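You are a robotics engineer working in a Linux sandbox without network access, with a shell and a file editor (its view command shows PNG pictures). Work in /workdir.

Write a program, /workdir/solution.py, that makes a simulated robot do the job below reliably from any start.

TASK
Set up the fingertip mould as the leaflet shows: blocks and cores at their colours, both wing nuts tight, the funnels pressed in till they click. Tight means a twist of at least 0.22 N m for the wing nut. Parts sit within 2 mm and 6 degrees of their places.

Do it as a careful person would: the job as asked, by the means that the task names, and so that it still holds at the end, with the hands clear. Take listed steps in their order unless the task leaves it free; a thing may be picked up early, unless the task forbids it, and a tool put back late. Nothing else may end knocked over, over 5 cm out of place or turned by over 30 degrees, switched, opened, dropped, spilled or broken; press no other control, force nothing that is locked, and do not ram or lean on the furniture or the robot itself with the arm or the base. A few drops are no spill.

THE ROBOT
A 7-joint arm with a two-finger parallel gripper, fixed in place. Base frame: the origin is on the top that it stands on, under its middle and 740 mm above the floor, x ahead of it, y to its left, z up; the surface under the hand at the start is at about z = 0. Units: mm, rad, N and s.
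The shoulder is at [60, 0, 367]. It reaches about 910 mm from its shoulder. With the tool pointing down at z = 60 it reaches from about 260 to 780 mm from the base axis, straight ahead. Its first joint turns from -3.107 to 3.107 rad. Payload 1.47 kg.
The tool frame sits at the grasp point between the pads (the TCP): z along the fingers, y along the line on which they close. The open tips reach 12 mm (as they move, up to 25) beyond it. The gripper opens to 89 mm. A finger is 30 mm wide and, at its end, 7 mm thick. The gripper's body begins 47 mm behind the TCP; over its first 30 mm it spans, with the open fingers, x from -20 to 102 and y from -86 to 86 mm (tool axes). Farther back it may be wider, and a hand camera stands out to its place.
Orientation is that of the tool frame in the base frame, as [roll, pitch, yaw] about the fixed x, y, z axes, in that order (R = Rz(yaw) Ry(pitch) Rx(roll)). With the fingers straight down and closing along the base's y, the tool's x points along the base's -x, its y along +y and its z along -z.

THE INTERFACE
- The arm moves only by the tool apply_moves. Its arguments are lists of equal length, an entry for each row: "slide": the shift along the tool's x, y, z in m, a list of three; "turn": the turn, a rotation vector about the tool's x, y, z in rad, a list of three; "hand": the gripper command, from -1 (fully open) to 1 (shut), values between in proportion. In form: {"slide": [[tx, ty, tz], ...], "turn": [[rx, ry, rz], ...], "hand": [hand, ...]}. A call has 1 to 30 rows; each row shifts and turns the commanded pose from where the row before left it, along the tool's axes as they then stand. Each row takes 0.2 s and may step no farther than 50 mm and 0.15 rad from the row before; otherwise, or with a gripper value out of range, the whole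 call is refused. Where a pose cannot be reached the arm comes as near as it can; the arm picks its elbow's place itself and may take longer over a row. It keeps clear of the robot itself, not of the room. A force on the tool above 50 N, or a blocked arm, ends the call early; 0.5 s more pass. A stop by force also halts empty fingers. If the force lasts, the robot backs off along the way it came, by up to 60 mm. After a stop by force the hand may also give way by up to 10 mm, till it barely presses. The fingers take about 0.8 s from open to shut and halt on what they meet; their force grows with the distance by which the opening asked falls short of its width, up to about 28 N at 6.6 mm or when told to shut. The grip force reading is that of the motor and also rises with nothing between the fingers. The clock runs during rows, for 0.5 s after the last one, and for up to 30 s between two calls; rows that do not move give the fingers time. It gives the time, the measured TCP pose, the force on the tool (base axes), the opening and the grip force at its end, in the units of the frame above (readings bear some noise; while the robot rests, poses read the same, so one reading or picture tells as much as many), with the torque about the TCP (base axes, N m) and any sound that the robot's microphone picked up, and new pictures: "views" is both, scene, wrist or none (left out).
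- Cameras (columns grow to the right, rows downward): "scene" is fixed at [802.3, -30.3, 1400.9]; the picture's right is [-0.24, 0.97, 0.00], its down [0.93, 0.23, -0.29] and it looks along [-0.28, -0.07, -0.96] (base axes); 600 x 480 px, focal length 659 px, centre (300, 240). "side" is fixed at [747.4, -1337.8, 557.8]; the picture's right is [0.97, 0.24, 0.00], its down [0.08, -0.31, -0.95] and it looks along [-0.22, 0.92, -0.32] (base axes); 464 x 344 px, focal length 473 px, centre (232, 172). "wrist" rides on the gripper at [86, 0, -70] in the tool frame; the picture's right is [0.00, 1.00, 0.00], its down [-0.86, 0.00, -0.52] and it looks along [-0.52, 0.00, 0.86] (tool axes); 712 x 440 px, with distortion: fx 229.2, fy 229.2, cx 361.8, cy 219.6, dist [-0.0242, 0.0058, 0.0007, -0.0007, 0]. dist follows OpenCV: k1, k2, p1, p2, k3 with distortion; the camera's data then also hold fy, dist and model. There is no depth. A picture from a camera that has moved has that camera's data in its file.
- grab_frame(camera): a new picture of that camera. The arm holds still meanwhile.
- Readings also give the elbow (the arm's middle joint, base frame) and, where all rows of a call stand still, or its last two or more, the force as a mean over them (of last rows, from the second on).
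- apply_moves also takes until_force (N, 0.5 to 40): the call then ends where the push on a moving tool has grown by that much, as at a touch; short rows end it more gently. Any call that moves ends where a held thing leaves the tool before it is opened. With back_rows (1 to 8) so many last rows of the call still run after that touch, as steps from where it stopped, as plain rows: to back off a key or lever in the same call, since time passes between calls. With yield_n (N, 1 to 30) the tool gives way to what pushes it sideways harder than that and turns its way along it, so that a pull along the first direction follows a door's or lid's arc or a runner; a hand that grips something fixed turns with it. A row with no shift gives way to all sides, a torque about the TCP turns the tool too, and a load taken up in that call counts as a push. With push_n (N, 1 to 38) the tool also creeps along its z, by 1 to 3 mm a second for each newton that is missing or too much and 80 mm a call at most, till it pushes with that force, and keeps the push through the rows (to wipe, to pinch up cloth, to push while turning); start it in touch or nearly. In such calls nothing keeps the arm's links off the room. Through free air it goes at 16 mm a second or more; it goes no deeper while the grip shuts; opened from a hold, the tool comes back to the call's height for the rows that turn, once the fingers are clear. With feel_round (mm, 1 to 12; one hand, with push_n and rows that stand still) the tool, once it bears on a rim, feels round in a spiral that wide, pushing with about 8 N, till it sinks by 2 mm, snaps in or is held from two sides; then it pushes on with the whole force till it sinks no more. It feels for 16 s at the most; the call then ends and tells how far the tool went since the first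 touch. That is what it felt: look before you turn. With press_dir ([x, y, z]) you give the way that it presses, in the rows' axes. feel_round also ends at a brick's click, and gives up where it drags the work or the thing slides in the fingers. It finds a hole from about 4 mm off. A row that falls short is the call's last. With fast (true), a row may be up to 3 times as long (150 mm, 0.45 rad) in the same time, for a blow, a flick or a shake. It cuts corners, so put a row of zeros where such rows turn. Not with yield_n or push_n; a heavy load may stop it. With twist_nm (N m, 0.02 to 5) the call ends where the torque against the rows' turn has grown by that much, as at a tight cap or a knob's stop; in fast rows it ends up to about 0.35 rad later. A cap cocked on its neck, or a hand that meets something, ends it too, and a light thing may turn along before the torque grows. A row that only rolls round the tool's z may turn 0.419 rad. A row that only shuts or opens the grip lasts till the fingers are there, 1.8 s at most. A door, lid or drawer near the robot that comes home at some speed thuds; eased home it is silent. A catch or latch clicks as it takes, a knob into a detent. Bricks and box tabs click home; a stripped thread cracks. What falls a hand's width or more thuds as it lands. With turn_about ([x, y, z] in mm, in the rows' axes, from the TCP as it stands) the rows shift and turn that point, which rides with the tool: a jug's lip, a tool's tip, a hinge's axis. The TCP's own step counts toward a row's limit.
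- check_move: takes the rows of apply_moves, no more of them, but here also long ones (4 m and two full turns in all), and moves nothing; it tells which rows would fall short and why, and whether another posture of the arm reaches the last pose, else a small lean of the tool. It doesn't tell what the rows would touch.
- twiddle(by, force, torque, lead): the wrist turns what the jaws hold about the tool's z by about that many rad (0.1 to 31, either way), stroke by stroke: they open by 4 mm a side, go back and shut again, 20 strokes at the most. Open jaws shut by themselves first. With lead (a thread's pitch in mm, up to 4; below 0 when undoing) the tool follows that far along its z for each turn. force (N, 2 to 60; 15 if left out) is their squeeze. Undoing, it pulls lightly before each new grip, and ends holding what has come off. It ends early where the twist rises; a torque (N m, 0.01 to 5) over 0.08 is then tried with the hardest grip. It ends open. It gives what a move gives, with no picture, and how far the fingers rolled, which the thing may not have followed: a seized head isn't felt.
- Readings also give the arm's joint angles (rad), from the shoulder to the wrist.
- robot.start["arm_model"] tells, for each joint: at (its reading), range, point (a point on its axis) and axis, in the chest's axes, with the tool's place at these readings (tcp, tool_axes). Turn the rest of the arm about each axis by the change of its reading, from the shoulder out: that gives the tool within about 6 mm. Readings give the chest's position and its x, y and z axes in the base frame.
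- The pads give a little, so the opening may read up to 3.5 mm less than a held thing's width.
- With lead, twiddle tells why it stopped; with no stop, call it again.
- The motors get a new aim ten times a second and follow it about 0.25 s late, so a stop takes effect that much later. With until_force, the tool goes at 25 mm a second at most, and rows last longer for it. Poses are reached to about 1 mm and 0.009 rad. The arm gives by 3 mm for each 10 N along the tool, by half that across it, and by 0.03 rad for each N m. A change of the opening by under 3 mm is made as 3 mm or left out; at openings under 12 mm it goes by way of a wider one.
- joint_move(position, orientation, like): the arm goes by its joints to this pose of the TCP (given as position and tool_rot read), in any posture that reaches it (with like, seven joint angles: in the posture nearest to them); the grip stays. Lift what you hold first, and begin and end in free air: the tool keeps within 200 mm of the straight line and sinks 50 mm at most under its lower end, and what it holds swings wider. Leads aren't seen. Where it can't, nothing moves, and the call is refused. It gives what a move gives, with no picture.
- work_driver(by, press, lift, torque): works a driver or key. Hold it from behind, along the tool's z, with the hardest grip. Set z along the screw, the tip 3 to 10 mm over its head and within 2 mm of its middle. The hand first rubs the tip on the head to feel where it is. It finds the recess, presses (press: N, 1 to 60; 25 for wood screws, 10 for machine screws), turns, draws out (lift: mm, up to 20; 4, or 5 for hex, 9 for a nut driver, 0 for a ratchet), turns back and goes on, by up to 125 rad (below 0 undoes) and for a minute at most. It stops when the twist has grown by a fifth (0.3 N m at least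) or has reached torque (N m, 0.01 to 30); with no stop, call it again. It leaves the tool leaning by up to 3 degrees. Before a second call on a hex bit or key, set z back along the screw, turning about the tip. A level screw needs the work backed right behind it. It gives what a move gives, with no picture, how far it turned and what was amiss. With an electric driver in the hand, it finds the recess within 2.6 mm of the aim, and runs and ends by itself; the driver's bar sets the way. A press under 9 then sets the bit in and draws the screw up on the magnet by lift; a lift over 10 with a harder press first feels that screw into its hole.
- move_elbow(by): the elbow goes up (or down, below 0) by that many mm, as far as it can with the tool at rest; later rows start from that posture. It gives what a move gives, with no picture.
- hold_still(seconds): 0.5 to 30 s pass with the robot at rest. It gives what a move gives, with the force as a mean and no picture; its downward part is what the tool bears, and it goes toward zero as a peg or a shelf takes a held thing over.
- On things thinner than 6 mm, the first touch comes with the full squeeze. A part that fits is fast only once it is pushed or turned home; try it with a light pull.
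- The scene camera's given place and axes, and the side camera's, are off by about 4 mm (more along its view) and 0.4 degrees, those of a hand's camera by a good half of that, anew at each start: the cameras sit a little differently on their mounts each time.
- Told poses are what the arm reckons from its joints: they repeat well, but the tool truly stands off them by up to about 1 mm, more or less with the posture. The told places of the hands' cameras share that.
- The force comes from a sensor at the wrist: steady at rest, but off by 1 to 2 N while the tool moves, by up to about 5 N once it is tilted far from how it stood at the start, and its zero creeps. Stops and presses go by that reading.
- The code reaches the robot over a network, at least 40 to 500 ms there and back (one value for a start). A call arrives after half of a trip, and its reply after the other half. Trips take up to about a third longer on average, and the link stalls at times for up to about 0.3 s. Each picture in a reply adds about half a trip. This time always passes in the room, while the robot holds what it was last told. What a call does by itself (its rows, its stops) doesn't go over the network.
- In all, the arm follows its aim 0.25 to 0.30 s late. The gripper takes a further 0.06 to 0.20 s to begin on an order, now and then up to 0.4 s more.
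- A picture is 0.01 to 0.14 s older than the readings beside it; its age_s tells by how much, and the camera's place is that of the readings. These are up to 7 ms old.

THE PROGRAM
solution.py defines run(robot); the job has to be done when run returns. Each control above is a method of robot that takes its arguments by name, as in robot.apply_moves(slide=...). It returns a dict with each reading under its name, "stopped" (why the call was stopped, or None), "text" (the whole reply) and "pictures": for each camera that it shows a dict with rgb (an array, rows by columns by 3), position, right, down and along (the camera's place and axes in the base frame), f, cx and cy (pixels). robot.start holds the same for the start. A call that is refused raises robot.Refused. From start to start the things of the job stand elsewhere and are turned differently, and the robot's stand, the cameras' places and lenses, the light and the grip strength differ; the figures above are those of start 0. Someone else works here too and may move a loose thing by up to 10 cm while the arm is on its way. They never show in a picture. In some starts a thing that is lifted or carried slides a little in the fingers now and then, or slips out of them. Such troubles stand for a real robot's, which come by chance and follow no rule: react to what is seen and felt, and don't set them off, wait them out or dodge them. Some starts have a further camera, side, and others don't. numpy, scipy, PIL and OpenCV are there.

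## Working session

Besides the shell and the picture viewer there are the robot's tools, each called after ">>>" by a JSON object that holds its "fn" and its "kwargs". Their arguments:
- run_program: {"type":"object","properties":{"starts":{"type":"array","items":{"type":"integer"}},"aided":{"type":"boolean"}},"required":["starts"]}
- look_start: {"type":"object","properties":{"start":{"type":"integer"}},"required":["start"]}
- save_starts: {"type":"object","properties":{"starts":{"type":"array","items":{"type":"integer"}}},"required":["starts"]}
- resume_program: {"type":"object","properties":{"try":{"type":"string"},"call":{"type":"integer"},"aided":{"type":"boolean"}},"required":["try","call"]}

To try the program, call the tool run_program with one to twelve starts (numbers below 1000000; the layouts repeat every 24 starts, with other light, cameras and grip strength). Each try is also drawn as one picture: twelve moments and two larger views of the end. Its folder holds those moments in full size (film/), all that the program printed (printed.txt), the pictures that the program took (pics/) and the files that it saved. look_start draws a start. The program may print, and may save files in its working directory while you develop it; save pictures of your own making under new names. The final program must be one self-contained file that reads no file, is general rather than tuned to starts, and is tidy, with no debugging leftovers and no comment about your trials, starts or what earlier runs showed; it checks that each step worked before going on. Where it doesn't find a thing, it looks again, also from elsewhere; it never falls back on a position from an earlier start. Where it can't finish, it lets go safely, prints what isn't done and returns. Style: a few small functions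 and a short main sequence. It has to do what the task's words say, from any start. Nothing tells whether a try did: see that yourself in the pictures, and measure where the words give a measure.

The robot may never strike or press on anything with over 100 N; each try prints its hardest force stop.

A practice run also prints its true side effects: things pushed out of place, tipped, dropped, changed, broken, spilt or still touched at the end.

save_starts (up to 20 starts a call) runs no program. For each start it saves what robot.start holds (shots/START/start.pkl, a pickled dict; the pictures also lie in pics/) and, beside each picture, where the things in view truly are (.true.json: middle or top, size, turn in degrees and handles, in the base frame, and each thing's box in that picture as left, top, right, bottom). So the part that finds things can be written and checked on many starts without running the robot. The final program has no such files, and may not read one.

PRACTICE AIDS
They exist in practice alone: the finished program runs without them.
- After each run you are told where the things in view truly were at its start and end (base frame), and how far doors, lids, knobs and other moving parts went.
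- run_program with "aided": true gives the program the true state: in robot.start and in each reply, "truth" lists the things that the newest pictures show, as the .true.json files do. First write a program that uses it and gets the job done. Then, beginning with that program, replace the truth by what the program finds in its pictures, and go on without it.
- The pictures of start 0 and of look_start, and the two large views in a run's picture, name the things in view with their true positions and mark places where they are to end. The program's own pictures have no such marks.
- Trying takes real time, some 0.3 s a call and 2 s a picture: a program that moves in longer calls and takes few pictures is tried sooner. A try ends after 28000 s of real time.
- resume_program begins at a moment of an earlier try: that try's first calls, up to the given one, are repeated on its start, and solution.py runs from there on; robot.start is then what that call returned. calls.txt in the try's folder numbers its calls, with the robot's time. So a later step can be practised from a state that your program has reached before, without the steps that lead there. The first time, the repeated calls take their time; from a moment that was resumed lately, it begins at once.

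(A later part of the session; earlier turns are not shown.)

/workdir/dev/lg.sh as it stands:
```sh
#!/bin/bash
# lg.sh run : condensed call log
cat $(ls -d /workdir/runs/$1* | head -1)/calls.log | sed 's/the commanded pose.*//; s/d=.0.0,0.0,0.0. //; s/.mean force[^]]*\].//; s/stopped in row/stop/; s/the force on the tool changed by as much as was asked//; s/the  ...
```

View /workdir/view/a.png

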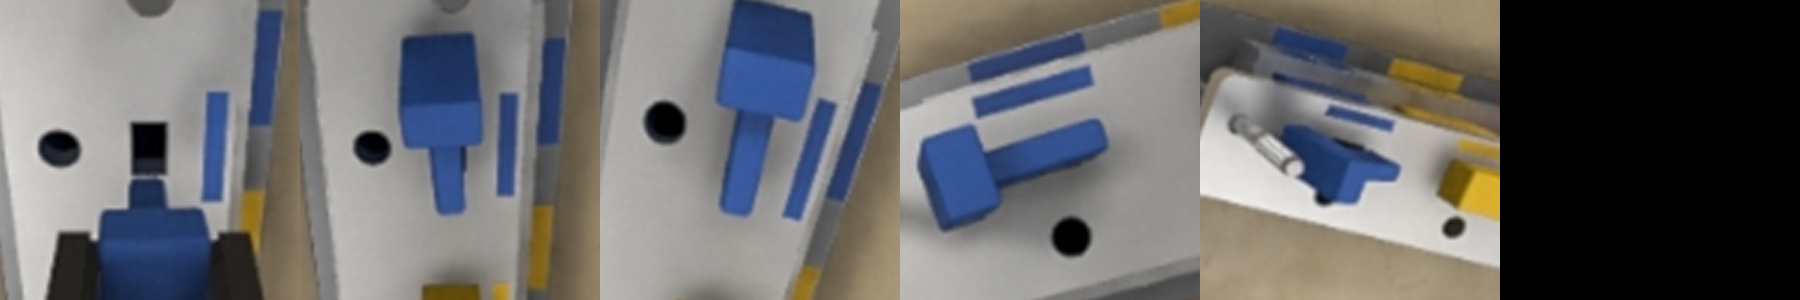

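```bash
cd /workdir/dev; grep "^189 " ../runs/032_start0/calls.log | cut -c100-500; echo; grep -n "50 N\|above\|blocked" ../runs/032_start4/calls.log | cut -c1-330; echo;  ./lg.sh 032_start2 | grep -n "TROUBLE" | head -3;  ./lg.sh 032_start2 | sed -n '/===== 19/,$p' | grep -v "^[0-9]* joint" | cut -c1-150 | head -14
```

```text
,98.5] [-0.1,0.3,-0.2] [-0.03,-0.02,0.0] 17.9 ['mean force: [-2.43, -1.12, 7.07]', 'the tool went since the first touch: [-5.2, 4.5, -11.2]', 'stopped in row 3: it sank and bears again, or is held from two sides; the commanded pose is now the measured one']

262:170 apply until_force=8.0 n=5 d=[0.0,0.0,6.5] h=1.0 -> [471.2,-202.9,56.0] [0.8,0.5,-2.8] [-0.04,0.07,-0.02] 53.5 ['stops so far: 1, the hardest at 50 N', 'stopped in row 5: the force on the tool passed its limit at 50 N (the readings are from after the stop); the commanded pose is now the measured one']
263:171 apply n=1 d=[0.0,0.0,0.0] h=-0.44 -> [471.3,-202.9,56.1] [0.3,0.1,0.2] [-0.01,0.01,0.0] 64.0 ['mean force: [0.41, 0.47, -0.76]', 'stops so far: 1, the hardest at 50 N']
264:172 apply n=5 d=[0.0,0.0,-60.0] h=-0.44 -> [470.9,-202.8,116.1] [-0.2,0.0,0.1] [0.01,-0.06,0.0] 64.0 ['stops so far: 1, the hardest at 50 N']
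265:173 apply n=1 d=[0.0,0.0,0.0] h=-0.44 -> [471.3,-202.9,116.0] [-0.2,0.6,0.2] [-0.08,-0.06,-0.01] 64.0 ['mean force: [0.13, 0.29, 0.1]', 'stops so far: 1, the hardest at 50 N']
268:174 joint  -> [531.8,-146.9,121.0] [0.1,0.3,0.2] [-0.05,-0.02,0.0] 64.0 ['stops so far: 1, the hardest at 50 N']
269:175 apply n=1 d=[0.0,0.0,0.0] h=-0.44 -> [531.8,-146.9,120.9] [-0.1,0.3,0.1] [-0.04,-0.05,0.0] 64.0 ['mean force: [-0.02, 0.29, 0.06]', 'stops so far: 1, the hardest at 50 N']
270:176 joint  -> [632.4,-127.8,100.3] [0.2,0.4,0.3] [-0.04,-0.04,0.0] 64.0 ['stops so far: 1, the hardest at 50 N']
271:177 apply n=1 d=[0.0,0.0,0.0] h=-0.44 -> [632.8,-127.8,100.7] [-0.1,0.1,0.3] [0.0,-0.06,0.01] 64.0 ['mean force: [-0.04, 0.29, 0.4]', 'stops so far: 1, the hardest at 50 N']
274:178 apply n=1 d=[0.0,0.0,0.0] h=-0.03 -> [632.7,-127.8,100.6] [-0.1,0.2,0.4] [-0.01,-0.07,0.01] 46.0 ['mean force: [-0.02, 0.27, 0.4]', 'stops so far: 1, the hardest at 50 N']
275:179 joint  -> [565.5,-166.4,116.6] [0.2,0.7,-0.2] [-0.1,0.0,0.0] 46.0 ['stops so far: 1, the hardest at 50 N']
276:180 apply n=1 d=[0.0,0.0,0.0] h=-0.03 -> [565.5,-166.7,116.4] [0.1,0.5,-0.1] [-0.07,-0.01,0.0] 46.0 ['mean force: [0.1, 0.43, 0.03]', 'stops so far: 1, the hardest at 50 N']
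278:181 apply n=1 d=[0.1,0.4,20.0] h=-0.03 -> [565.6,-167.1,96.1] [0.4,0.0,0.2] [0.0,0.03,0.0] 46.0 ['stops so far: 1, the hardest at 50 N']
279:182 apply until_force=6 n=5 d=[0.0,0.0,40.0] h=-0.03 -> [565.2,-166.9,56.0] [0.1,-0.2,0.0] [0.05,-0.02,0.0] 46.0 ['stops so far: 1, the hardest at 50 N']
280:183 apply n=1 d=[0.0,0.0,0.0] h=1.0 -> [565.2,-166.9,56.1] [-0.1,-0.2,0.4] [0.03,-0.05,0.0] 30.0 ['mean force: [0.15, -0.07, 0.26]', 'stops so far: 1, the hardest at 50 N']
281:184 apply n=1 d=[0.0,0.0,0.0] h=1.0 -> [565.2,-166.9,56.1] [0.0,0.1,0.5] [-0.01,-0.03,0.0] 30.0 ['mean force: [0.16, -0.07, 0.34]', 'stops so far: 1, the hardest at 50 N']
284:185 apply until_force=20 n=5 d=[0.0,0.0,-45.0] h=1.0 -> [564.6,-166.4,100.6] [0.0,0.8,-0.4] [-0.11,-0.02,0.0] 30.0 ['stops so far: 1, the hardest at 50 N']
285:186 joint  -> [522.0,-242.6,170.6] [0.3,0.4,-0.1] [-0.05,0.02,-0.01] 30.0 ['stops so far: 1, the hardest at 50 N']
286:187 joint  -> [521.1,-242.8,124.4] [0.2,0.6,-0.1] [-0.1,0.0,0.0] 30.0 ['stops so far: 1, the hardest at 50 N']
287:188 apply n=1 d=[0.0,0.0,0.0] h=1.0 -> [521.0,-242.8,124.6] [0.4,-0.2,0.0] [0.03,0.04,0.0] 30.0 ['mean force: [0.36, 0.23, -0.05]', 'stops so far: 1, the hardest at 50 N']
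291:189 apply n=1 d=[-0.1,-0.1,6.7] h=1.0 t=[0.0,-0.01,0.0] -> [521.5,-242.8,117.1] [-0.1,0.7,0.2] [-0.11,-0.05,-0.01] 30.0 ['stops so far: 1, the hardest at 50 N']
292:190 apply until_force=10.0 n=1 d=[0.0,0.0,5.0] h=1.0 -> [522.1,-242.8,112.9] [0.8,0.4,0.2] [-0.05,0.08,-0.01] 30.0 ['stops so far: 1, the hardest at 50 N']
293:191 apply until_force=6.0 n=6 d=[0.0,0.0,8.0] h=1.0 -> [521.7,-243.2,110.7] [-0.4,0.3,0.5] [-0.06,-0.02,-0.01] 30.0 ['stops so far: 1, the hardest at 50 N', "stopped in row 5: the force on the tool changed by as much as was asked; the commanded pose now lies on the row's line, as far along as the tool got"]
294:192 apply push_n=9 feel_round=3 press_dir=[0.01,-0.0,1.0] n=3 d=[0.0,0.0,0.0] h=1.0 -> [520.9,-243.0,81.3] [-0.2,0.9,1.0] [-0.12,-0.03,0.0] 30.0 ['mean force: [-1.2, 0.83, 4.65]', 'the tool went since the first touch: [-0.8, 0.2, -29.1]', 'stops so far: 1, the hardest at 50 N', 'stopped in row 3: it sank and bears again, or 
295:193 apply until_force=12.0 n=1 d=[0.0,0.0,0.0] h=1.0 -> [521.0,-243.1,81.3] [0.4,0.8,0.7] [-0.1,0.03,0.0] 30.0 ['mean force: [0.08, 0.74, 0.69]', 'stops so far: 1, the hardest at 50 N']
296:194 apply until_force=8.0 n=3 d=[0.0,0.0,4.4] h=1.0 -> [521.4,-243.4,81.3] [0.0,0.7,0.6] [-0.08,-0.01,-0.01] 30.0 ['stops so far: 1, the hardest at 50 N', "stopped in row 3: the force on the tool changed by as much as was asked; the commanded pose now lies on the row's line, as far along as the tool got"]
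297:195 apply n=1 d=[0.0,0.0,0.0] h=0.1 -> [521.4,-243.4,81.3] [0.1,0.6,0.1] [-0.09,-0.02,0.0] 40.0 ['mean force: [0.12, 0.72, 0.26]', 'stops so far: 1, the hardest at 50 N']
298:196 apply n=4 d=[0.0,0.0,-60.0] h=0.1 -> [520.6,-242.8,140.9] [0.4,0.6,-0.3] [-0.08,0.02,-0.01] 40.0 ['stops so far: 1, the hardest at 50 N']
299:197 apply n=1 d=[0.0,0.0,0.0] h=0.1 -> [520.7,-242.9,141.1] [0.4,0.1,0.3] [-0.01,0.02,-0.01] 40.0 ['mean force: [0.42, 0.38, 0.01]', 'stops so far: 1, the hardest at 50 N']
302:198 joint  -> [722.9,-299.0,129.7] [0.0,0.6,-0.3] [-0.08,-0.02,-0.03] 40.0 ['stops so far: 1, the hardest at 50 N']
303:199 joint  -> [723.1,-299.5,101.0] [0.3,0.8,0.3] [-0.09,0.03,-0.04] 40.0 ['stops so far: 1, the hardest at 50 N']
304:200 apply n=1 d=[0.0,0.0,0.0] h=0.1 -> [723.5,-299.6,100.6] [0.5,0.9,0.5] [-0.1,0.05,-0.04] 40.0 ['mean force: [0.4, 0.76, 0.39]', 'stops so far: 1, the hardest at 50 N']
305:201 joint  -> [695.2,-404.8,100.6] [0.5,0.2,0.2] [-0.01,0.04,0.0] 40.0 ['stops so far: 1, the hardest at 50 N']
306:202 apply n=1 d=[0.0,0.0,0.0] h=0.1 -> [695.2,-404.8,100.7] [0.3,0.2,0.2] [-0.01,0.02,-0.01] 40.0 ['mean force: [0.44, 0.15, 0.22]', 'stops so far: 1, the hardest at 50 N']
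309:203 apply n=1 d=[0.0,0.0,0.0] h=0.24 -> [695.2,-404.8,100.6] [0.5,0.3,0.3] [-0.03,0.05,-0.01] 34.0 ['mean force: [0.46, 0.15, 0.22]', 'stops so far: 1, the hardest at 50 N']
310:204 joint  -> [737.3,-349.4,109.4] [0.5,0.4,0.1] [-0.03,0.05,-0.05] 34.0 ['stops so far: 1, the hardest at 50 N']
311:205 apply n=1 d=[0.0,0.0,0.0] h=0.24 -> [737.4,-349.4,109.3] [0.4,0.5,0.2] [-0.04,0.03,-0.05] 34.0 ['mean force: [0.51, 0.46, 0.09]', 'stops so far: 1, the hardest at 50 N']
313:206 apply n=1 d=[-0.4,0.2,19.8] h=0.24 -> [744.4,-353.6,92.8] [0.8,0.7,0.9] [-0.08,0.11,-0.07] 34.0 ['stops so far: 1, the hardest at 50 N']
314:207 apply until_force=6 n=6 d=[0.0,0.0,40.0] h=0.24 -> [755.8,-361.5,54.1] [0.3,1.0,0.4] [-0.1,0.03,-0.08] 34.0 ['stops so far: 1, the hardest at 50 N']
315:208 apply n=1 d=[0.0,0.0,0.0] h=1.0 -> [755.7,-361.3,53.9] [0.6,0.9,0.5] [-0.09,0.07,-0.07] 18.0 ['mean force: [0.52, 0.8, 0.48]', 'stops so far: 1, the hardest at 50 N']
316:209 apply n=1 d=[0.0,0.0,0.0] h=1.0 -> [755.7,-361.4,53.9] [0.6,1.0,0.7] [-0.1,0.07,-0.07] 18.0 ['mean force: [0.54, 0.8, 0.59]', 'stops so far: 1, the hardest at 50 N']
319:210 apply until_force=20 n=5 d=[17.2,0.0,-41.6] h=1.0 -> [755.6,-361.6,99.0] [0.2,0.9,0.1] [-0.11,0.0,-0.06] 18.0 ['stops so far: 1, the hardest at 50 N']
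320:211 joint  -> [484.1,-205.3,219.8] [0.3,0.6,0.1] [-0.08,0.0,0.04] 18.0 ['stops so far: 1, the hardest at 50 N']
321:212 joint  -> [484.7,-205.7,122.2] [-0.2,-0.1,0.1] [0.01,-0.07,-0.01] 18.0 ['stops so far: 1, the hardest at 50 N']
322:213 apply n=1 d=[0.0,0.0,0.0] h=1.0 -> [484.3,-205.6,121.9] [-0.2,0.1,-0.1] [0.0,-0.06,-0.01] 18.0 ['mean force: [0.1, -0.14, -0.11]', 'stops so far: 1, the hardest at 50 N']
326:214 apply n=1 d=[-3.4,-0.5,7.4] h=1.0 -> [484.1,-206.2,114.2] [-0.1,0.7,0.3] [-0.11,-0.08,0.02] 18.0 ['stops so far: 1, the hardest at 50 N']
327:215 apply until_force=10.0 n=1 d=[-1.9,0.0,4.6] h=1.0 -> [484.3,-206.1,109.0] [0.3,0.2,-0.1] [-0.01,-0.01,0.02] 18.0 ['stops so far: 1, the hardest at 50 N']
328:216 apply until_force=6.0 n=6 d=[-3.1,0.0,7.4] h=1.0 -> [484.3,-205.9,100.9] [-0.1,-0.1,-0.3] [0.03,-0.05,-0.01] 18.0 ['stops so far: 1, the hardest at 50 N']
329:217 apply until_force=12.0 n=3 d=[-5.7,0.0,13.9] h=1.0 -> [484.3,-206.1,85.8] [0.1,0.5,-0.1] [-0.06,-0.02,0.02] 18.0 ['stops so far: 1, the hardest at 50 N']
330:218 apply until_force=8.0 n=5 d=[-2.5,0.0,6.0] h=1.0 -> [484.6,-206.4,81.1] [-2.3,1.0,5.7] [0.05,-0.05,0.0] 18.0 ['stops so far: 1, the hardest at 50 N']
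331:219 apply n=1 d=[0.0,0.0,0.0] h=0.37 -> [484.6,-206.5,81.1] [-0.3,0.0,0.3] [-0.01,-0.09,-0.01] 28.1 ['mean force: [-0.21, 0.15, 0.43]', 'stops so far: 1, the hardest at 50 N']
332:220 apply n=5 d=[0.0,0.0,-60.0] h=0.37 -> [500.3,-221.8,134.5] [0.2,0.1,0.4] [-0.02,-0.03,0.0] 28.1 ['stops so far: 1, the hardest at 50 N']
333:221 apply n=1 d=[0.0,0.0,0.0] h=0.37 -> [500.3,-221.9,134.3] [0.2,-0.2,0.5] [0.01,-0.03,-0.01] 28.1 ['mean force: [0.12, 0.01, 0.32]', 'stops so far: 1, the hardest at 50 N']
336:222 joint  -> [619.5,-424.2,170.1] [0.1,0.5,0.1] [-0.05,-0.02,-0.01] 28.1 ['stops so far: 1, the hardest at 50 N']
337:223 joint  -> [619.3,-424.0,122.1] [0.2,0.3,0.3] [-0.02,0.0,-0.01] 28.1 ['stops so far: 1, the hardest at 50 N']
338:224 apply n=1 d=[0.0,0.0,0.0] h=0.37 -> [619.3,-424.1,120.9] [0.4,0.4,0.7] [-0.04,0.03,-0.01] 28.1 ['mean force: [0.21, 0.35, 0.29]', 'stops so far: 1, the hardest at 50 N']
339:225 joint  -> [522.6,-390.9,100.2] [0.4,0.1,-0.1] [0.02,0.01,-0.03] 28.1 ['stops so far: 1, the hardest at 50 N']
340:226 apply n=1 d=[0.0,0.0,0.0] h=0.37 -> [523.1,-390.9,100.4] [0.8,0.1,0.1] [0.0,0.08,-0.02] 28.1 ['mean force: [0.83, 0.19, 0.0]', 'stops so far: 1, the hardest at 50 N']
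343:227 apply n=1 d=[0.0,0.0,0.0] h=-0.03 -> [523.1,-390.8,100.4] [0.8,0.0,-0.1] [0.02,0.08,-0.01] 46.0 ['mean force: [0.87, 0.19, 0.07]', 'stops so far: 1, the hardest at 50 N']
344:228 joint  -> [600.7,-390.7,116.1] [0.3,0.1,0.1] [-0.01,0.01,-0.01] 46.0 ['stops so far: 1, the hardest at 50 N']
345:229 apply n=1 d=[0.0,0.0,0.0] h=-0.03 -> [600.8,-390.5,116.2] [0.6,0.1,-0.1] [0.0,0.06,-0.01] 46.0 ['mean force: [0.28, 0.12, 0.13]', 'stops so far: 1, the hardest at 50 N']
347:230 apply n=1 d=[-0.1,-0.1,20.0] h=-0.03 -> [600.6,-390.5,96.3] [0.3,0.3,0.5] [-0.03,0.03,-0.01] 46.0 ['stops so far: 1, the hardest at 50 N']
348:231 apply until_force=6 n=6 d=[0.0,0.0,40.0] h=-0.03 -> [601.4,-390.3,56.0] [0.5,0.2,0.4] [-0.02,0.04,-0.01] 46.0 ['stops so far: 1, the hardest at 50 N']
349:232 apply n=1 d=[0.0,0.0,0.0] h=1.0 -> [600.6,-390.6,56.3] [0.5,0.4,0.2] [-0.06,0.05,-0.01] 30.0 ['mean force: [0.6, 0.28, 0.02]', 'stops so far: 1, the hardest at 50 N']
350:233 apply n=1 d=[0.0,0.0,0.0] h=1.0 -> [600.6,-390.6,56.3] [0.6,0.2,0.1] [-0.02,0.06,-0.01] 30.0 ['mean force: [0.64, 0.29, 0.2]', 'stops so far: 1, the hardest at 50 N']
353:234 apply until_force=20 n=5 d=[0.0,0.0,-45.0] h=1.0 -> [600.9,-390.7,101.1] [0.5,0.5,0.3] [-0.08,0.04,-0.02] 30.0 ['stops so far: 1, the hardest at 50 N']
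354:235 joint  -> [600.4,-390.8,170.8] [0.4,0.5,0.6] [-0.06,0.02,-0.01] 30.0 ['stops so far: 1, the hardest at 50 N']
355:236 joint  -> [436.1,-157.7,169.8] [1.3,0.6,0.4] [-0.08,0.15,-0.01] 30.0 ['stops so far: 1, the hardest at 50 N']
356:237 joint  -> [436.5,-157.8,123.8] [0.2,-0.1,0.0] [0.04,0.0,-0.01] 30.0 ['stops so far: 1, the hardest at 50 N']
357:238 apply n=1 d=[0.0,0.0,0.0] h=1.0 -> [436.6,-157.8,124.3] [0.0,0.4,0.0] [-0.04,-0.03,-0.02] 30.0 ['mean force: [0.34, 0.25, 0.08]', 'stops so far: 1, the hardest at 50 N']
361:239 apply n=1 d=[2.5,0.4,6.5] h=1.0 t=[0.0,-0.03,0.0] -> [439.0,-156.5,118.1] [0.9,0.5,0.0] [-0.05,0.09,-0.03] 30.0 ['stops so far: 1, the hardest at 50 N']
362:240 apply until_force=10.0 n=1 d=[0.1,0.0,5.0] h=1.0 -> [438.0,-156.1,112.2] [0.3,0.6,0.2] [-0.08,0.01,-0.02] 30.0 ['stops so far: 1, the hardest at 50 N']
363:241 apply until_force=6.0 n=6 d=[0.2,0.0,8.0] h=1.0 -> [438.5,-156.5,104.1] [0.1,0.3,0.6] [-0.04,-0.02,-0.01] 30.0 ['stops so far: 1, the hardest at 50 N']
364:242 apply until_force=12.0 n=4 d=[0.6,0.0,21.0] h=1.0 -> [438.5,-156.8,83.9] [0.7,0.4,0.3] [-0.13,0.12,-0.02] 30.0 ['stops so far: 1, the hardest at 50 N']
365:243 apply until_force=8.0 n=5 d=[0.2,0.0,6.5] h=1.0 -> [438.4,-157.0,78.5] [-0.5,0.8,2.7] [-0.07,0.07,-0.01] 30.0 ['stops so far: 1, the hardest at 50 N']
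366:244 apply n=1 d=[0.0,0.0,0.0] h=0.1 -> [438.6,-156.7,77.2] [0.5,0.8,0.0] [-0.11,0.04,-0.02] 40.0 ['mean force: [0.2, 0.56, 1.08]', 'stops so far: 1, the hardest at 50 N']
367:245 apply n=5 d=[0.0,0.0,-60.0] h=0.1 -> [439.2,-155.2,137.2] [1.0,0.4,0.1] [-0.03,0.11,-0.03] 40.0 ['stops so far: 1, the hardest at 50 N']
368:246 apply n=1 d=[0.0,0.0,0.0] h=0.1 -> [439.4,-155.3,137.2] [1.0,0.1,0.0] [0.0,0.11,-0.03] 40.0 ['mean force: [0.74, 0.17, 0.09]', 'stops so far: 1, the hardest at 50 N']
371:247 joint  -> [264.5,-153.8,210.7] [0.6,0.5,0.5] [-0.06,0.05,-0.01] 40.0 ['stops so far: 1, the hardest at 50 N']
372:248 apply n=1 d=[0.0,0.0,0.0] h=0.1 -> [264.7,-153.6,211.6] [0.1,0.4,0.3] [-0.04,-0.03,-0.01] 40.0 ['mean force: [0.3, 0.52, 0.31]', 'stops so far: 1, the hardest at 50 N']
373:249 joint  -> [207.2,-221.1,193.4] [0.8,0.2,0.4] [-0.03,0.1,0.02] 40.0 ['stops so far: 1, the hardest at 50 N']
374:250 apply n=1 d=[0.0,0.0,0.0] h=0.1 -> [207.6,-221.0,193.3] [0.4,0.5,0.6] [-0.08,0.04,-0.01] 40.0 ['mean force: [0.66, 0.51, 0.37]', 'stops so far: 1, the hardest at 50 N']
379:251 apply n=1 d=[0.0,0.0,0.0] h=0.24 -> [207.6,-221.1,193.3] [0.8,0.4,0.5] [-0.06,0.1,0.01] 34.0 ['mean force: [0.67, 0.51, 0.35]', 'stops so far: 1, the hardest at 50 N']
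380:252 joint  -> [450.1,-235.3,324.2] [0.7,0.4,0.3] [-0.03,0.06,-0.08] 34.0 ['stops so far: 1, the hardest at 50 N']
381:253 joint  -> [379.2,-529.2,349.6] [0.6,0.8,0.8] [0.03,0.07,-0.15] 34.0 ['stops so far: 1, the hardest at 50 N']
382:254 joint  -> [245.9,-145.3,98.4] [0.7,0.6,0.0] [-0.09,0.06,-0.01] 34.0 ['stops so far: 1, the hardest at 50 N']
383:255 apply n=1 d=[0.0,0.0,0.0] h=0.24 -> [246.2,-145.5,98.3] [0.8,0.4,0.1] [-0.06,0.08,-0.02] 34.0 ['mean force: [0.55, 0.47, 0.14]', 'stops so far: 1, the hardest at 50 N']
385:256 apply n=1 d=[-1.4,-0.7,19.9] h=0.24 -> [246.0,-143.4,78.1] [0.7,0.4,0.5] [-0.04,0.06,-0.02] 34.0 ['stops so far: 1, the hardest at 50 N']
386:257 apply until_force=6 n=6 d=[0.0,0.0,40.0] h=0.24 -> [247.2,-142.2,38.1] [0.1,0.9,0.6] [-0.13,-0.01,-0.02] 34.0 ['stops so far: 1, the hardest at 50 N']
387:258 apply n=1 d=[0.0,0.0,0.0] h=1.0 -> [247.2,-142.1,38.3] [0.4,0.3,0.7] [-0.11,-0.06,0.0] 18.0 ['mean force: [0.56, 0.76, 0.85]', 'stops so far: 1, the hardest at 50 N']
388:259 apply n=1 d=[0.0,0.0,0.0] h=1.0 -> [247.2,-142.1,38.3] [0.5,0.3,0.4] [-0.11,-0.02,-0.01] 18.0 ['mean force: [0.49, 0.15, 0.95]', 'stops so far: 1, the hardest at 50 N']
391:260 apply until_force=20 n=5 d=[-0.1,-1.8,-45.0] h=1.0 -> [247.2,-141.9,83.0] [0.4,0.6,-0.3] [-0.07,0.03,-0.02] 18.0 ['stops so far: 1, the hardest at 50 N']
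392:261 joint  -> [421.7,-141.1,165.5] [0.9,0.5,-0.9] [-0.06,0.12,-0.05] 18.0 ['stops so far: 1, the hardest at 50 N']
< truncated lines 95-257 >
...1,1.4] [-0.13,0.09,-0.06] 54.8 ['stops so far: 1, the hardest at 50 N']
638:425 apply until_force=6 n=6 d=[0.0,0.0,40.0] h=-0.24 -> [486.3,15.9,28.4] [0.5,0.7,0.8] [-0.09,0.08,-0.04] 54.8 ['stops so far: 1, the hardest at 50 N']
639:426 apply n=1 d=[0.0,0.0,0.0] h=1.0 -> [486.4,15.6,28.6] [0.4,0.5,0.9] [-0.08,0.06,-0.03] 39.6 ['mean force: [0.39, 0.68, 0.89]', 'stops so far: 1, the hardest at 50 N']
640:427 apply n=1 d=[0.0,0.0,0.0] h=1.0 -> [486.4,15.6,28.6] [0.4,0.6,0.8] [-0.1,0.06,-0.04] 39.6 ['mean force: [0.31, 0.57, 0.91]', 'stops so far: 1, the hardest at 50 N']
643:428 apply until_force=20 n=5 d=[-9.2,-0.3,-44.1] h=1.0 -> [487.0,15.3,73.4] [0.2,0.8,0.7] [-0.1,0.04,-0.05] 39.6 ['stops so far: 1, the hardest at 50 N']
645:429 apply until_force=20 n=5 d=[-9.2,-0.3,-44.1] h=1.0 -> [486.6,15.3,118.4] [0.5,1.0,0.7] [-0.12,0.08,-0.05] 39.6 ['stops so far: 1, the hardest at 50 N']
646:430 joint  -> [492.7,16.3,75.0] [0.8,0.5,0.4] [-0.05,0.08,-0.01] 39.6 ['stops so far: 1, the hardest at 50 N']
647:431 apply n=1 d=[0.0,0.0,0.0] h=1.0 -> [492.2,15.9,74.9] [0.4,0.8,0.5] [-0.1,0.02,0.0] 39.6 ['mean force: [0.44, 0.83, 0.56]', 'stops so far: 1, the hardest at 50 N']
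650:432 apply until_force=8.0 n=7 d=[-6.6,0.3,39.5] h=1.0 -> [493.0,15.7,34.4] [0.5,0.9,0.8] [-0.1,0.03,0.0] 39.6 ['stops so far: 1, the hardest at 50 N']
651:433 apply until_force=4.0 n=6 d=[-1.4,0.1,8.4] h=1.0 -> [492.5,16.0,29.3] [1.0,0.5,0.9] [-0.06,0.08,-0.01] 39.6 ['stops so far: 1, the hardest at 50 N', "stopped in row 6: the force on the tool changed by as much as was asked; the commanded pose now lies on the row's line, as far along as the tool got"]
652:434 apply n=1 d=[0.0,0.0,0.0] h=-0.11 -> [492.4,16.0,29.3] [1.0,0.6,1.0] [-0.07,0.1,-0.01] 49.6 ['mean force: [0.77, 0.73, 0.9]', 'stops so far: 1, the hardest at 50 N']
653:435 apply n=5 d=[0.0,0.0,-60.0] h=-0.11 -> [501.4,16.6,88.7] [0.6,0.3,0.3] [-0.03,0.07,-0.02] 49.6 ['stops so far: 1, the hardest at 50 N']
654:436 joint  -> [523.1,35.7,115.1] [0.5,0.7,1.0] [-0.06,0.06,-0.02] 49.6 ['stops so far: 1, the hardest at 50 N']
655:437 apply n=1 d=[0.0,0.0,0.0] h=-0.11 -> [522.8,35.4,114.7] [0.6,0.7,1.2] [-0.09,0.07,-0.02] 49.6 ['mean force: [0.48, 0.56, 1.05]', 'stops so far: 1, the hardest at 50 N']
656:438 joint  -> [423.2,53.9,94.6] [0.5,0.5,0.8] [-0.03,0.1,-0.06] 49.6 ['stops so far: 1, the hardest at 50 N']
657:439 apply n=1 d=[0.0,0.0,0.0] h=-0.11 -> [423.1,53.8,94.6] [0.4,0.7,0.8] [-0.06,0.08,-0.06] 49.6 ['mean force: [0.54, 0.78, 0.86]', 'stops so far: 1, the hardest at 50 N']
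662:440 apply n=1 d=[0.0,0.0,0.0] h=0.15 -> [423.1,53.8,94.5] [0.3,0.9,0.8] [-0.08,0.08,-0.06] 37.6 ['mean force: [0.51, 0.81, 0.83]', 'stops so far: 1, the hardest at 50 N']
663:441 joint  -> [490.1,20.0,86.8] [0.0,1.2,0.7] [-0.14,-0.01,-0.02] 37.6 ['stops so far: 1, the hardest at 50 N']
664:442 apply n=1 d=[0.0,0.0,0.0] h=0.15 -> [489.9,20.2,86.8] [0.4,1.1,1.1] [-0.13,0.05,-0.02] 37.6 ['mean force: [0.31, 1.03, 0.86]', 'stops so far: 1, the hardest at 50 N']
666:443 apply n=1 d=[-1.8,-0.5,19.9] h=0.15 t=[-0.0,-0.0,0.01] -> [489.7,18.9,67.1] [0.2,0.9,0.6] [-0.11,0.02,-0.01] 37.6 ['stops so far: 1, the hardest at 50 N']
667:444 apply until_force=6 n=6 d=[0.0,0.0,40.0] h=0.15 -> [489.7,18.8,27.2] [0.4,0.7,1.0] [-0.08,0.04,-0.02] 37.6 ['stops so far: 1, the hardest at 50 N']
668:445 apply n=1 d=[0.0,0.0,0.0] h=1.0 -> [489.9,18.7,27.2] [0.5,0.5,1.4] [-0.06,0.03,-0.02] 21.6 ['mean force: [0.44, 0.74, 1.18]', 'stops so far: 1, the hardest at 50 N']
669:446 apply n=1 d=[0.0,0.0,0.0] h=1.0 -> [489.8,18.7,27.2] [0.5,0.6,1.1] [-0.08,0.04,-0.02] 21.6 ['mean force: [0.49, 0.72, 1.21]', 'stops so far: 1, the hardest at 50 N']
672:447 apply until_force=20 n=5 d=[0.0,0.4,-45.0] h=1.0 -> [489.9,18.9,72.0] [0.6,0.6,0.9] [-0.07,0.07,-0.03] 21.6 ['stops so far: 1, the hardest at 50 N']
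673:448 joint  -> [495.4,10.7,55.3] [0.1,1.2,0.2] [-0.14,0.01,-0.01] 21.6 ['stops so far: 1, the hardest at 50 N']
674:449 apply n=1 d=[0.0,0.0,0.0] h=1.0 -> [495.7,10.2,55.1] [0.3,1.0,0.9] [-0.15,0.02,-0.01] 21.6 ['mean force: [0.33, 0.84, 0.92]', 'stops so far: 1, the hardest at 50 N']
677:450 apply until_force=8.0 n=4 d=[-4.9,0.0,18.4] h=1.0 -> [495.6,10.3,35.7] [0.7,0.5,0.7] [-0.08,0.08,0.01] 21.6 ['stops so far: 1, the hardest at 50 N']
678:451 apply until_force=4.0 n=6 d=[-2.2,0.0,8.2] h=1.0 -> [495.8,10.1,28.4] [0.3,0.8,1.2] [-0.14,0.06,0.01] 21.6 ['stops so far: 1, the hardest at 50 N', "stopped in row 6: the force on the tool changed by as much as was asked; the commanded pose now lies on the row's line, as far along as the tool got"]
679:452 apply n=1 d=[0.0,0.0,0.0] h=0.28 -> [495.8,10.1,28.4] [0.5,1.0,0.8] [-0.15,0.05,0.01] 31.9 ['mean force: [0.62, 0.94, 0.83]', 'stops so far: 1, the hardest at 50 N']
680:453 apply n=5 d=[0.0,0.0,-60.0] h=0.28 -> [495.0,-5.1,86.2] [0.3,0.1,0.8] [0.0,0.02,-0.01] 31.9 ['stops so far: 1, the hardest at 50 N']
681:454 joint  -> [516.3,-20.9,115.2] [0.2,0.8,1.1] [-0.11,0.02,-0.02] 31.9 ['stops so far: 1, the hardest at 50 N']
682:455 apply n=1 d=[0.0,0.0,0.0] h=0.28 -> [516.3,-20.7,115.0] [0.3,0.8,1.2] [-0.1,0.03,-0.02] 31.9 ['mean force: [0.32, 0.73, 1.11]', 'stops so far: 1, the hardest at 50 N']
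683:456 joint  -> [419.5,13.8,94.8] [0.9,0.9,1.0] [-0.09,0.16,-0.06] 31.9 ['stops so far: 1, the hardest at 50 N']
684:457 apply n=1 d=[0.0,0.0,0.0] h=0.28 -> [419.6,13.9,94.8] [0.8,0.9,0.7] [-0.09,0.14,-0.06] 31.9 ['mean force: [0.75, 0.87, 0.75]', 'stops so far: 1, the hardest at 50 N']
689:458 apply n=1 d=[0.0,0.0,0.0] h=0.15 -> [419.6,13.9,94.7] [0.8,0.7,0.8] [-0.07,0.14,-0.05] 37.9 ['mean force: [0.72, 0.9, 0.85]', 'stops so far: 1, the hardest at 50 N']
690:459 joint  -> [494.1,23.6,88.0] [0.6,1.0,1.4] [-0.13,0.09,-0.03] 37.9 ['stops so far: 1, the hardest at 50 N']
691:460 apply n=1 d=[0.0,0.0,0.0] h=0.15 -> [494.1,23.6,87.8] [0.6,1.2,0.7] [-0.15,0.07,-0.03] 37.9 ['mean force: [0.54, 0.92, 0.8]', 'stops so far: 1, the hardest at 50 N']
693:461 apply n=1 d=[-0.4,-0.4,19.9] h=0.15 t=[0.0,-0.0,0.01] -> [494.9,22.3,68.4] [0.4,1.0,0.9] [-0.12,0.04,-0.02] 37.9 ['stops so far: 1, the hardest at 50 N']
694:462 apply until_force=6 n=6 d=[0.0,0.0,40.0] h=0.15 -> [495.8,21.3,28.5] [0.6,1.1,1.3] [-0.14,0.07,-0.03] 37.9 ['stops so far: 1, the hardest at 50 N']
695:463 apply n=1 d=[0.0,0.0,0.0] h=1.0 -> [495.4,21.2,28.3] [0.5,1.0,1.1] [-0.11,0.08,-0.03] 21.6 ['mean force: [0.66, 0.88, 1.26]', 'stops so far: 1, the hardest at 50 N']
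696:464 apply n=1 d=[0.0,0.0,0.0] h=1.0 -> [495.5,21.2,28.3] [0.6,0.8,1.1] [-0.11,0.08,-0.03] 21.6 ['mean force: [0.59, 0.7, 1.19]', 'stops so far: 1, the hardest at 50 N']
699:465 apply until_force=20 n=5 d=[-1.4,1.5,-45.0] h=1.0 -> [495.9,21.4,73.0] [0.4,0.6,0.1] [-0.07,0.04,-0.02] 21.6 ['stops so far: 1, the hardest at 50 N']
700:466 joint  -> [496.1,13.0,55.0] [0.4,0.7,0.8] [-0.12,0.03,-0.01] 21.6 ['stops so far: 1, the hardest at 50 N']
701:467 apply n=1 d=[0.0,0.0,0.0] h=1.0 -> [495.9,13.0,55.1] [0.4,0.6,0.4] [-0.09,0.04,-0.01] 21.6 ['mean force: [0.36, 0.62, 0.6]', 'stops so far: 1, the hardest at 50 N']
704:468 apply until_force=8.0 n=4 d=[-7.7,0.1,19.6] h=1.0 t=[-0.0,0.04,-0.01] -> [496.4,10.7,34.0] [0.7,0.5,0.7] [-0.09,0.07,0.01] 21.6 ['stops so far: 1, the hardest at 50 N']
705:469 apply until_force=4.0 n=6 d=[-2.5,0.0,8.1] h=1.0 -> [496.1,10.6,29.3] [0.4,0.8,1.7] [-0.15,0.06,0.01] 21.6 ['stops so far: 1, the hardest at 50 N', "stopped in row 6: the force on the tool changed by as much as was asked; the commanded pose now lies on the row's line, as far along as the tool got"]
706:470 apply n=1 d=[0.0,0.0,0.0] h=0.28 -> [496.1,10.6,29.2] [0.5,0.9,1.5] [-0.18,0.06,0.01] 31.6 ['mean force: [0.39, 0.84, 1.39]', 'stops so far: 1, the hardest at 50 N']
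707:471 apply n=4 d=[0.0,0.0,-60.0] h=0.28 -> [495.0,-7.1,86.7] [0.7,0.9,0.6] [-0.12,0.09,0.0] 31.6 ['stops so far: 1, the hardest at 50 N']
708:472 joint  -> [515.7,-20.3,115.4] [0.4,1.1,1.4] [-0.15,0.04,-0.02] 31.6 ['stops so far: 1, the hardest at 50 N']
709:473 apply n=1 d=[0.0,0.0,0.0] h=0.28 -> [515.6,-19.9,115.2] [0.6,1.1,1.3] [-0.15,0.07,-0.02] 31.6 ['mean force: [0.49, 1.11, 1.17]', 'stops so far: 1, the hardest at 50 N']
710:474 joint  -> [419.0,14.1,94.4] [0.8,0.7,1.8] [-0.09,0.19,-0.05] 31.6 ['stops so far: 1, the hardest at 50 N']
711:475 apply n=1 d=[0.0,0.0,0.0] h=0.28 -> [419.4,14.1,94.6] [0.9,0.8,1.6] [-0.09,0.19,-0.06] 31.6 ['mean force: [0.52, 0.78, 1.55]', 'stops so far: 1, the hardest at 50 N']
716:476 apply n=1 d=[0.0,0.0,0.0] h=0.15 -> [419.3,14.1,94.5] [0.7,0.8,1.4] [-0.09,0.15,-0.06] 37.6 ['mean force: [0.52, 0.8, 1.55]', 'stops so far: 1, the hardest at 50 N']
717:477 joint  -> [496.3,2.9,88.0] [0.3,1.4,0.7] [-0.21,0.05,-0.01] 37.6 ['stops so far: 1, the hardest at 50 N']
718:478 apply n=1 d=[0.0,0.0,0.0] h=0.15 -> [496.6,2.8,88.1] [0.9,0.9,1.0] [-0.13,0.11,-0.02] 37.6 ['mean force: [0.79, 1.0, 0.93]', 'stops so far: 1, the hardest at 50 N']
720:479 apply n=1 d=[-1.0,0.5,20.0] h=0.15 t=[-0.0,-0.0,-0.03] -> [496.3,4.4,68.2] [0.4,0.7,1.1] [-0.09,0.02,-0.02] 37.6 ['stops so far: 1, the hardest at 50 N']
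721:480 apply until_force=6 n=6 d=[0.0,0.0,40.0] h=0.15 -> [496.2,5.8,27.7] [0.4,0.5,1.2] [-0.08,0.03,-0.01] 37.6 ['stops so far: 1, the hardest at 50 N']
722:481 apply n=1 d=[0.0,0.0,0.0] h=1.0 -> [496.2,5.8,28.1] [0.5,0.5,1.5] [-0.06,0.04,-0.01] 21.6 ['mean force: [0.51, 0.73, 1.33]', 'stops so far: 1, the hardest at 50 N']
723:482 apply n=1 d=[0.0,0.0,0.0] h=1.0 -> [496.2,5.8,28.1] [0.6,0.7,1.5] [-0.07,0.04,-0.01] 21.6 ['mean force: [0.58, 0.78, 1.5]', 'stops so far: 1, the hardest at 50 N']
726:483 apply until_force=20 n=5 d=[-2.1,-0.4,-44.9] h=1.0 -> [495.7,6.4,72.7] [0.5,0.6,0.7] [-0.08,0.05,-0.02] 21.6 ['stops so far: 1, the hardest at 50 N']
727:484 joint  -> [496.0,15.8,54.7] [0.4,1.1,0.7] [-0.09,0.04,-0.03] 21.6 ['stops so far: 1, the hardest at 50 N']
728:485 apply n=1 d=[0.0,0.0,0.0] h=1.0 -> [496.0,15.8,54.8] [0.3,1.0,0.8] [-0.09,0.02,-0.03] 21.6 ['mean force: [0.46, 1.03, 0.67]', 'stops so far: 1, the hardest at 50 N']
731:486 apply until_force=8.0 n=4 d=[-4.9,0.0,18.4] h=1.0 -> [495.5,16.0,35.7] [0.3,0.7,1.1] [-0.04,0.02,-0.03] 21.6 ['stops so far: 1, the hardest at 50 N']
732:487 apply until_force=4.0 n=6 d=[-2.2,0.0,8.2] h=1.0 -> [495.8,16.1,29.0] [-0.7,0.8,4.4] [-0.05,0.03,-0.03] 21.6 ['stops so far: 1, the hardest at 50 N']
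733:488 apply n=1 d=[0.0,0.0,0.0] h=0.28 -> [495.9,16.1,28.1] [0.6,0.7,2.3] [-0.05,0.06,-0.03] 31.6 ['mean force: [0.18, 0.77, 3.05]', 'stops so far: 1, the hardest at 50 N']
734:489 apply n=4 d=[0.0,0.0,-60.0] h=0.28 -> [496.0,31.0,85.8] [0.7,1.1,0.9] [-0.1,0.07,-0.05] 31.6 ['stops so far: 1, the hardest at 50 N']
735:490 joint  -> [516.1,49.4,115.2] [0.6,0.9,1.3] [-0.12,0.07,-0.02] 31.6 ['stops so far: 1, the hardest at 50 N']
736:491 apply n=1 d=[0.0,0.0,0.0] h=0.28 -> [515.9,49.4,114.9] [0.3,1.0,1.1] [-0.12,0.03,-0.02] 31.6 ['mean force: [0.38, 0.97, 1.25]', 'stops so far: 1, the hardest at 50 N']
737:492 joint  -> [418.9,14.7,94.4] [0.5,1.0,0.7] [-0.12,0.08,-0.07] 31.6 ['stops so far: 1, the hardest at 50 N']
738:493 apply n=1 d=[0.0,0.0,0.0] h=0.28 -> [419.1,14.7,94.4] [0.6,1.1,1.2] [-0.12,0.12,-0.08] 31.6 ['mean force: [0.48, 0.85, 0.93]', 'stops so far: 1, the hardest at 50 N']
743:494 apply n=1 d=[0.0,0.0,0.0] h=0.28 -> [419.1,14.7,94.4] [0.6,1.2,1.0] [-0.14,0.11,-0.08] 31.6 ['mean force: [0.47, 0.86, 0.98]', 'stops so far: 1, the hardest at 50 N']
744:495 joint  -> [491.7,7.7,88.5] [0.2,0.8,1.2] [-0.09,0.01,-0.02] 31.6 ['stops so far: 1, the hardest at 50 N']
745:496 apply n=1 d=[0.0,0.0,0.0] h=0.28 -> [491.7,7.5,88.7] [0.2,1.0,1.1] [-0.12,0.03,-0.03] 31.6 ['mean force: [0.21, 0.83, 1.25]', 'stops so far: 1, the hardest at 50 N']
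747:497 apply n=1 d=[-0.4,-0.6,20.0] h=0.28 -> [493.8,8.1,69.3] [0.6,1.0,1.3] [-0.13,0.08,-0.04] 31.6 ['stops so far: 1, the hardest at 50 N']
748:498 apply until_force=6 n=6 d=[0.0,0.0,40.0] h=0.28 -> [495.7,7.2,28.3] [0.0,0.5,1.7] [-0.05,-0.01,-0.03] 31.6 ['stops so far: 1, the hardest at 50 N']
749:499 apply n=1 d=[0.0,0.0,0.0] h=1.0 -> [495.9,7.1,28.6] [0.6,0.7,1.6] [-0.08,0.06,-0.03] 21.6 ['mean force: [0.17, 0.64, 1.55]', 'stops so far: 1, the hardest at 50 N']
750:500 apply n=1 d=[0.0,0.0,0.0] h=1.0 -> [495.9,7.1,28.6] [0.2,0.6,1.7] [-0.05,0.0,-0.03] 21.6 ['mean force: [0.25, 0.7, 1.63]', 'stops so far: 1, the hardest at 50 N']
753:501 apply until_force=20 n=5 d=[1.2,-3.0,-44.9] h=1.0 -> [495.8,6.6,74.0] [0.8,0.5,1.2] [-0.06,0.11,-0.04] 21.6 ['stops so far: 1, the hardest at 50 N']
754:502 joint  -> [495.7,14.6,55.8] [0.0,0.7,1.3] [-0.04,-0.01,-0.02] 21.6 ['stops so far: 1, the hardest at 50 N']
755:503 apply n=1 d=[0.0,0.0,0.0] h=1.0 -> [495.4,15.0,55.7] [0.4,1.1,1.3] [-0.07,0.05,-0.04] 21.6 ['mean force: [0.25, 1.13, 1.18]', 'stops so far: 1, the hardest at 50 N']
758:504 apply until_force=8.0 n=4 d=[-5.6,0.0,18.2] h=1.0 -> [495.4,15.0,36.7] [0.4,1.0,0.8] [-0.08,0.03,-0.03] 21.6 ['stops so far: 1, the hardest at 50 N']
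759:505 apply until_force=4.0 n=6 d=[-2.5,0.0,8.1] h=1.0 -> [495.7,15.0,30.2] [0.7,0.9,2.0] [-0.02,0.09,-0.05] 21.6 ['stops so far: 1, the hardest at 50 N', "stopped in row 6: the force on the tool changed by as much as was asked; the commanded pose now lies on the row's line, as far along as the tool got"]
760:506 apply n=1 d=[0.0,0.0,0.0] h=0.28 -> [495.6,15.0,30.2] [0.6,0.9,1.6] [-0.03,0.08,-0.04] 31.6 ['mean force: [0.57, 0.81, 1.45]', 'stops so far: 1, the hardest at 50 N']
761:507 apply n=5 d=[0.0,0.0,-60.0] h=0.28 -> [495.1,32.7,87.6] [0.5,1.0,0.9] [-0.09,0.06,-0.04] 31.6 ['stops so far: 1, the hardest at 50 N']
763:508 apply until_force=10 n=5 d=[41.8,-0.1,-136.1] h=0.28 -> [495.2,32.3,229.8] [0.1,0.9,1.1] [-0.06,-0.01,-0.03] 31.6 ['stops so far: 1, the hardest at 50 N']

798:  # TROUBLE the fingers met something beside it
814:  # TROUBLE the fingers met something beside it
830:  # TROUBLE the fingers met something beside it
  # ===== 19 put funnel
596 n=1 h=1.0 -> [703.9,-222.1,125.4] [0,0.5,0.2] [-0.07,-0.02,0] 0.0 []
598 n=1 h=1.0 -> [646.2,-122,105] [-0.1,0.3,-0.1] [-0.04,-0.03,-0.01] 0.0 []
  # locate funnel (([ 684.51, -189.06,   11.38]), 81)
  # plan funnel 12 cost 7.4 w27 open37.0 rel37.0 lean 32,-53 tcp[-5.72 21.36 58.41] 2.2s
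599 n=1 h=0.17 -> [646.1,-122,104.9] [-0.2,0.3,0] [-0.04,-0.04,0] 36.8 []
601 n=1 h=0.17 -> [637.8,-154.8,87.8] [-0.2,0.2,0.1] [-0.02,-0.04,0] 36.8 []
  # fit funnel 0.82 [-0.06 -0.22  0.02] [-0.    0.   -0.26]
602 n=1 d=[0.1,0,20] h=0.17 -> [645.6,-161.6,70.7] [-0.1,0.3,-0.1] [-0.04,-0.04,-0.01] 36.8 
603 until_force=6 n=5 d=[0,0,40] h=0.17 -> [660.1,-174.9,40.2] [-0.9,0.5,0.4] [-0.09,-0.07,-0.02] 36.8 ["stop 5: ; 
  # TROUBLE the fingers met something beside it
604 n=1 h=0.17 -> [660.2,-174.6,40.1] [-0.6,0.2,0.5] [-0.05,-0.07,0] 36.8 []
605 n=4 d=[0,0,-60] h=0.17 -> [635.9,-154.1,90.7] [0.4,0.5,-0.4] [-0.07,0.01,-0.05] 36.8 
607 n=1 h=0.17 -> [666.3,-156.8,125.7] [-0.3,0.3,0.2] [-0.04,-0.06,0] 36.8 []
```

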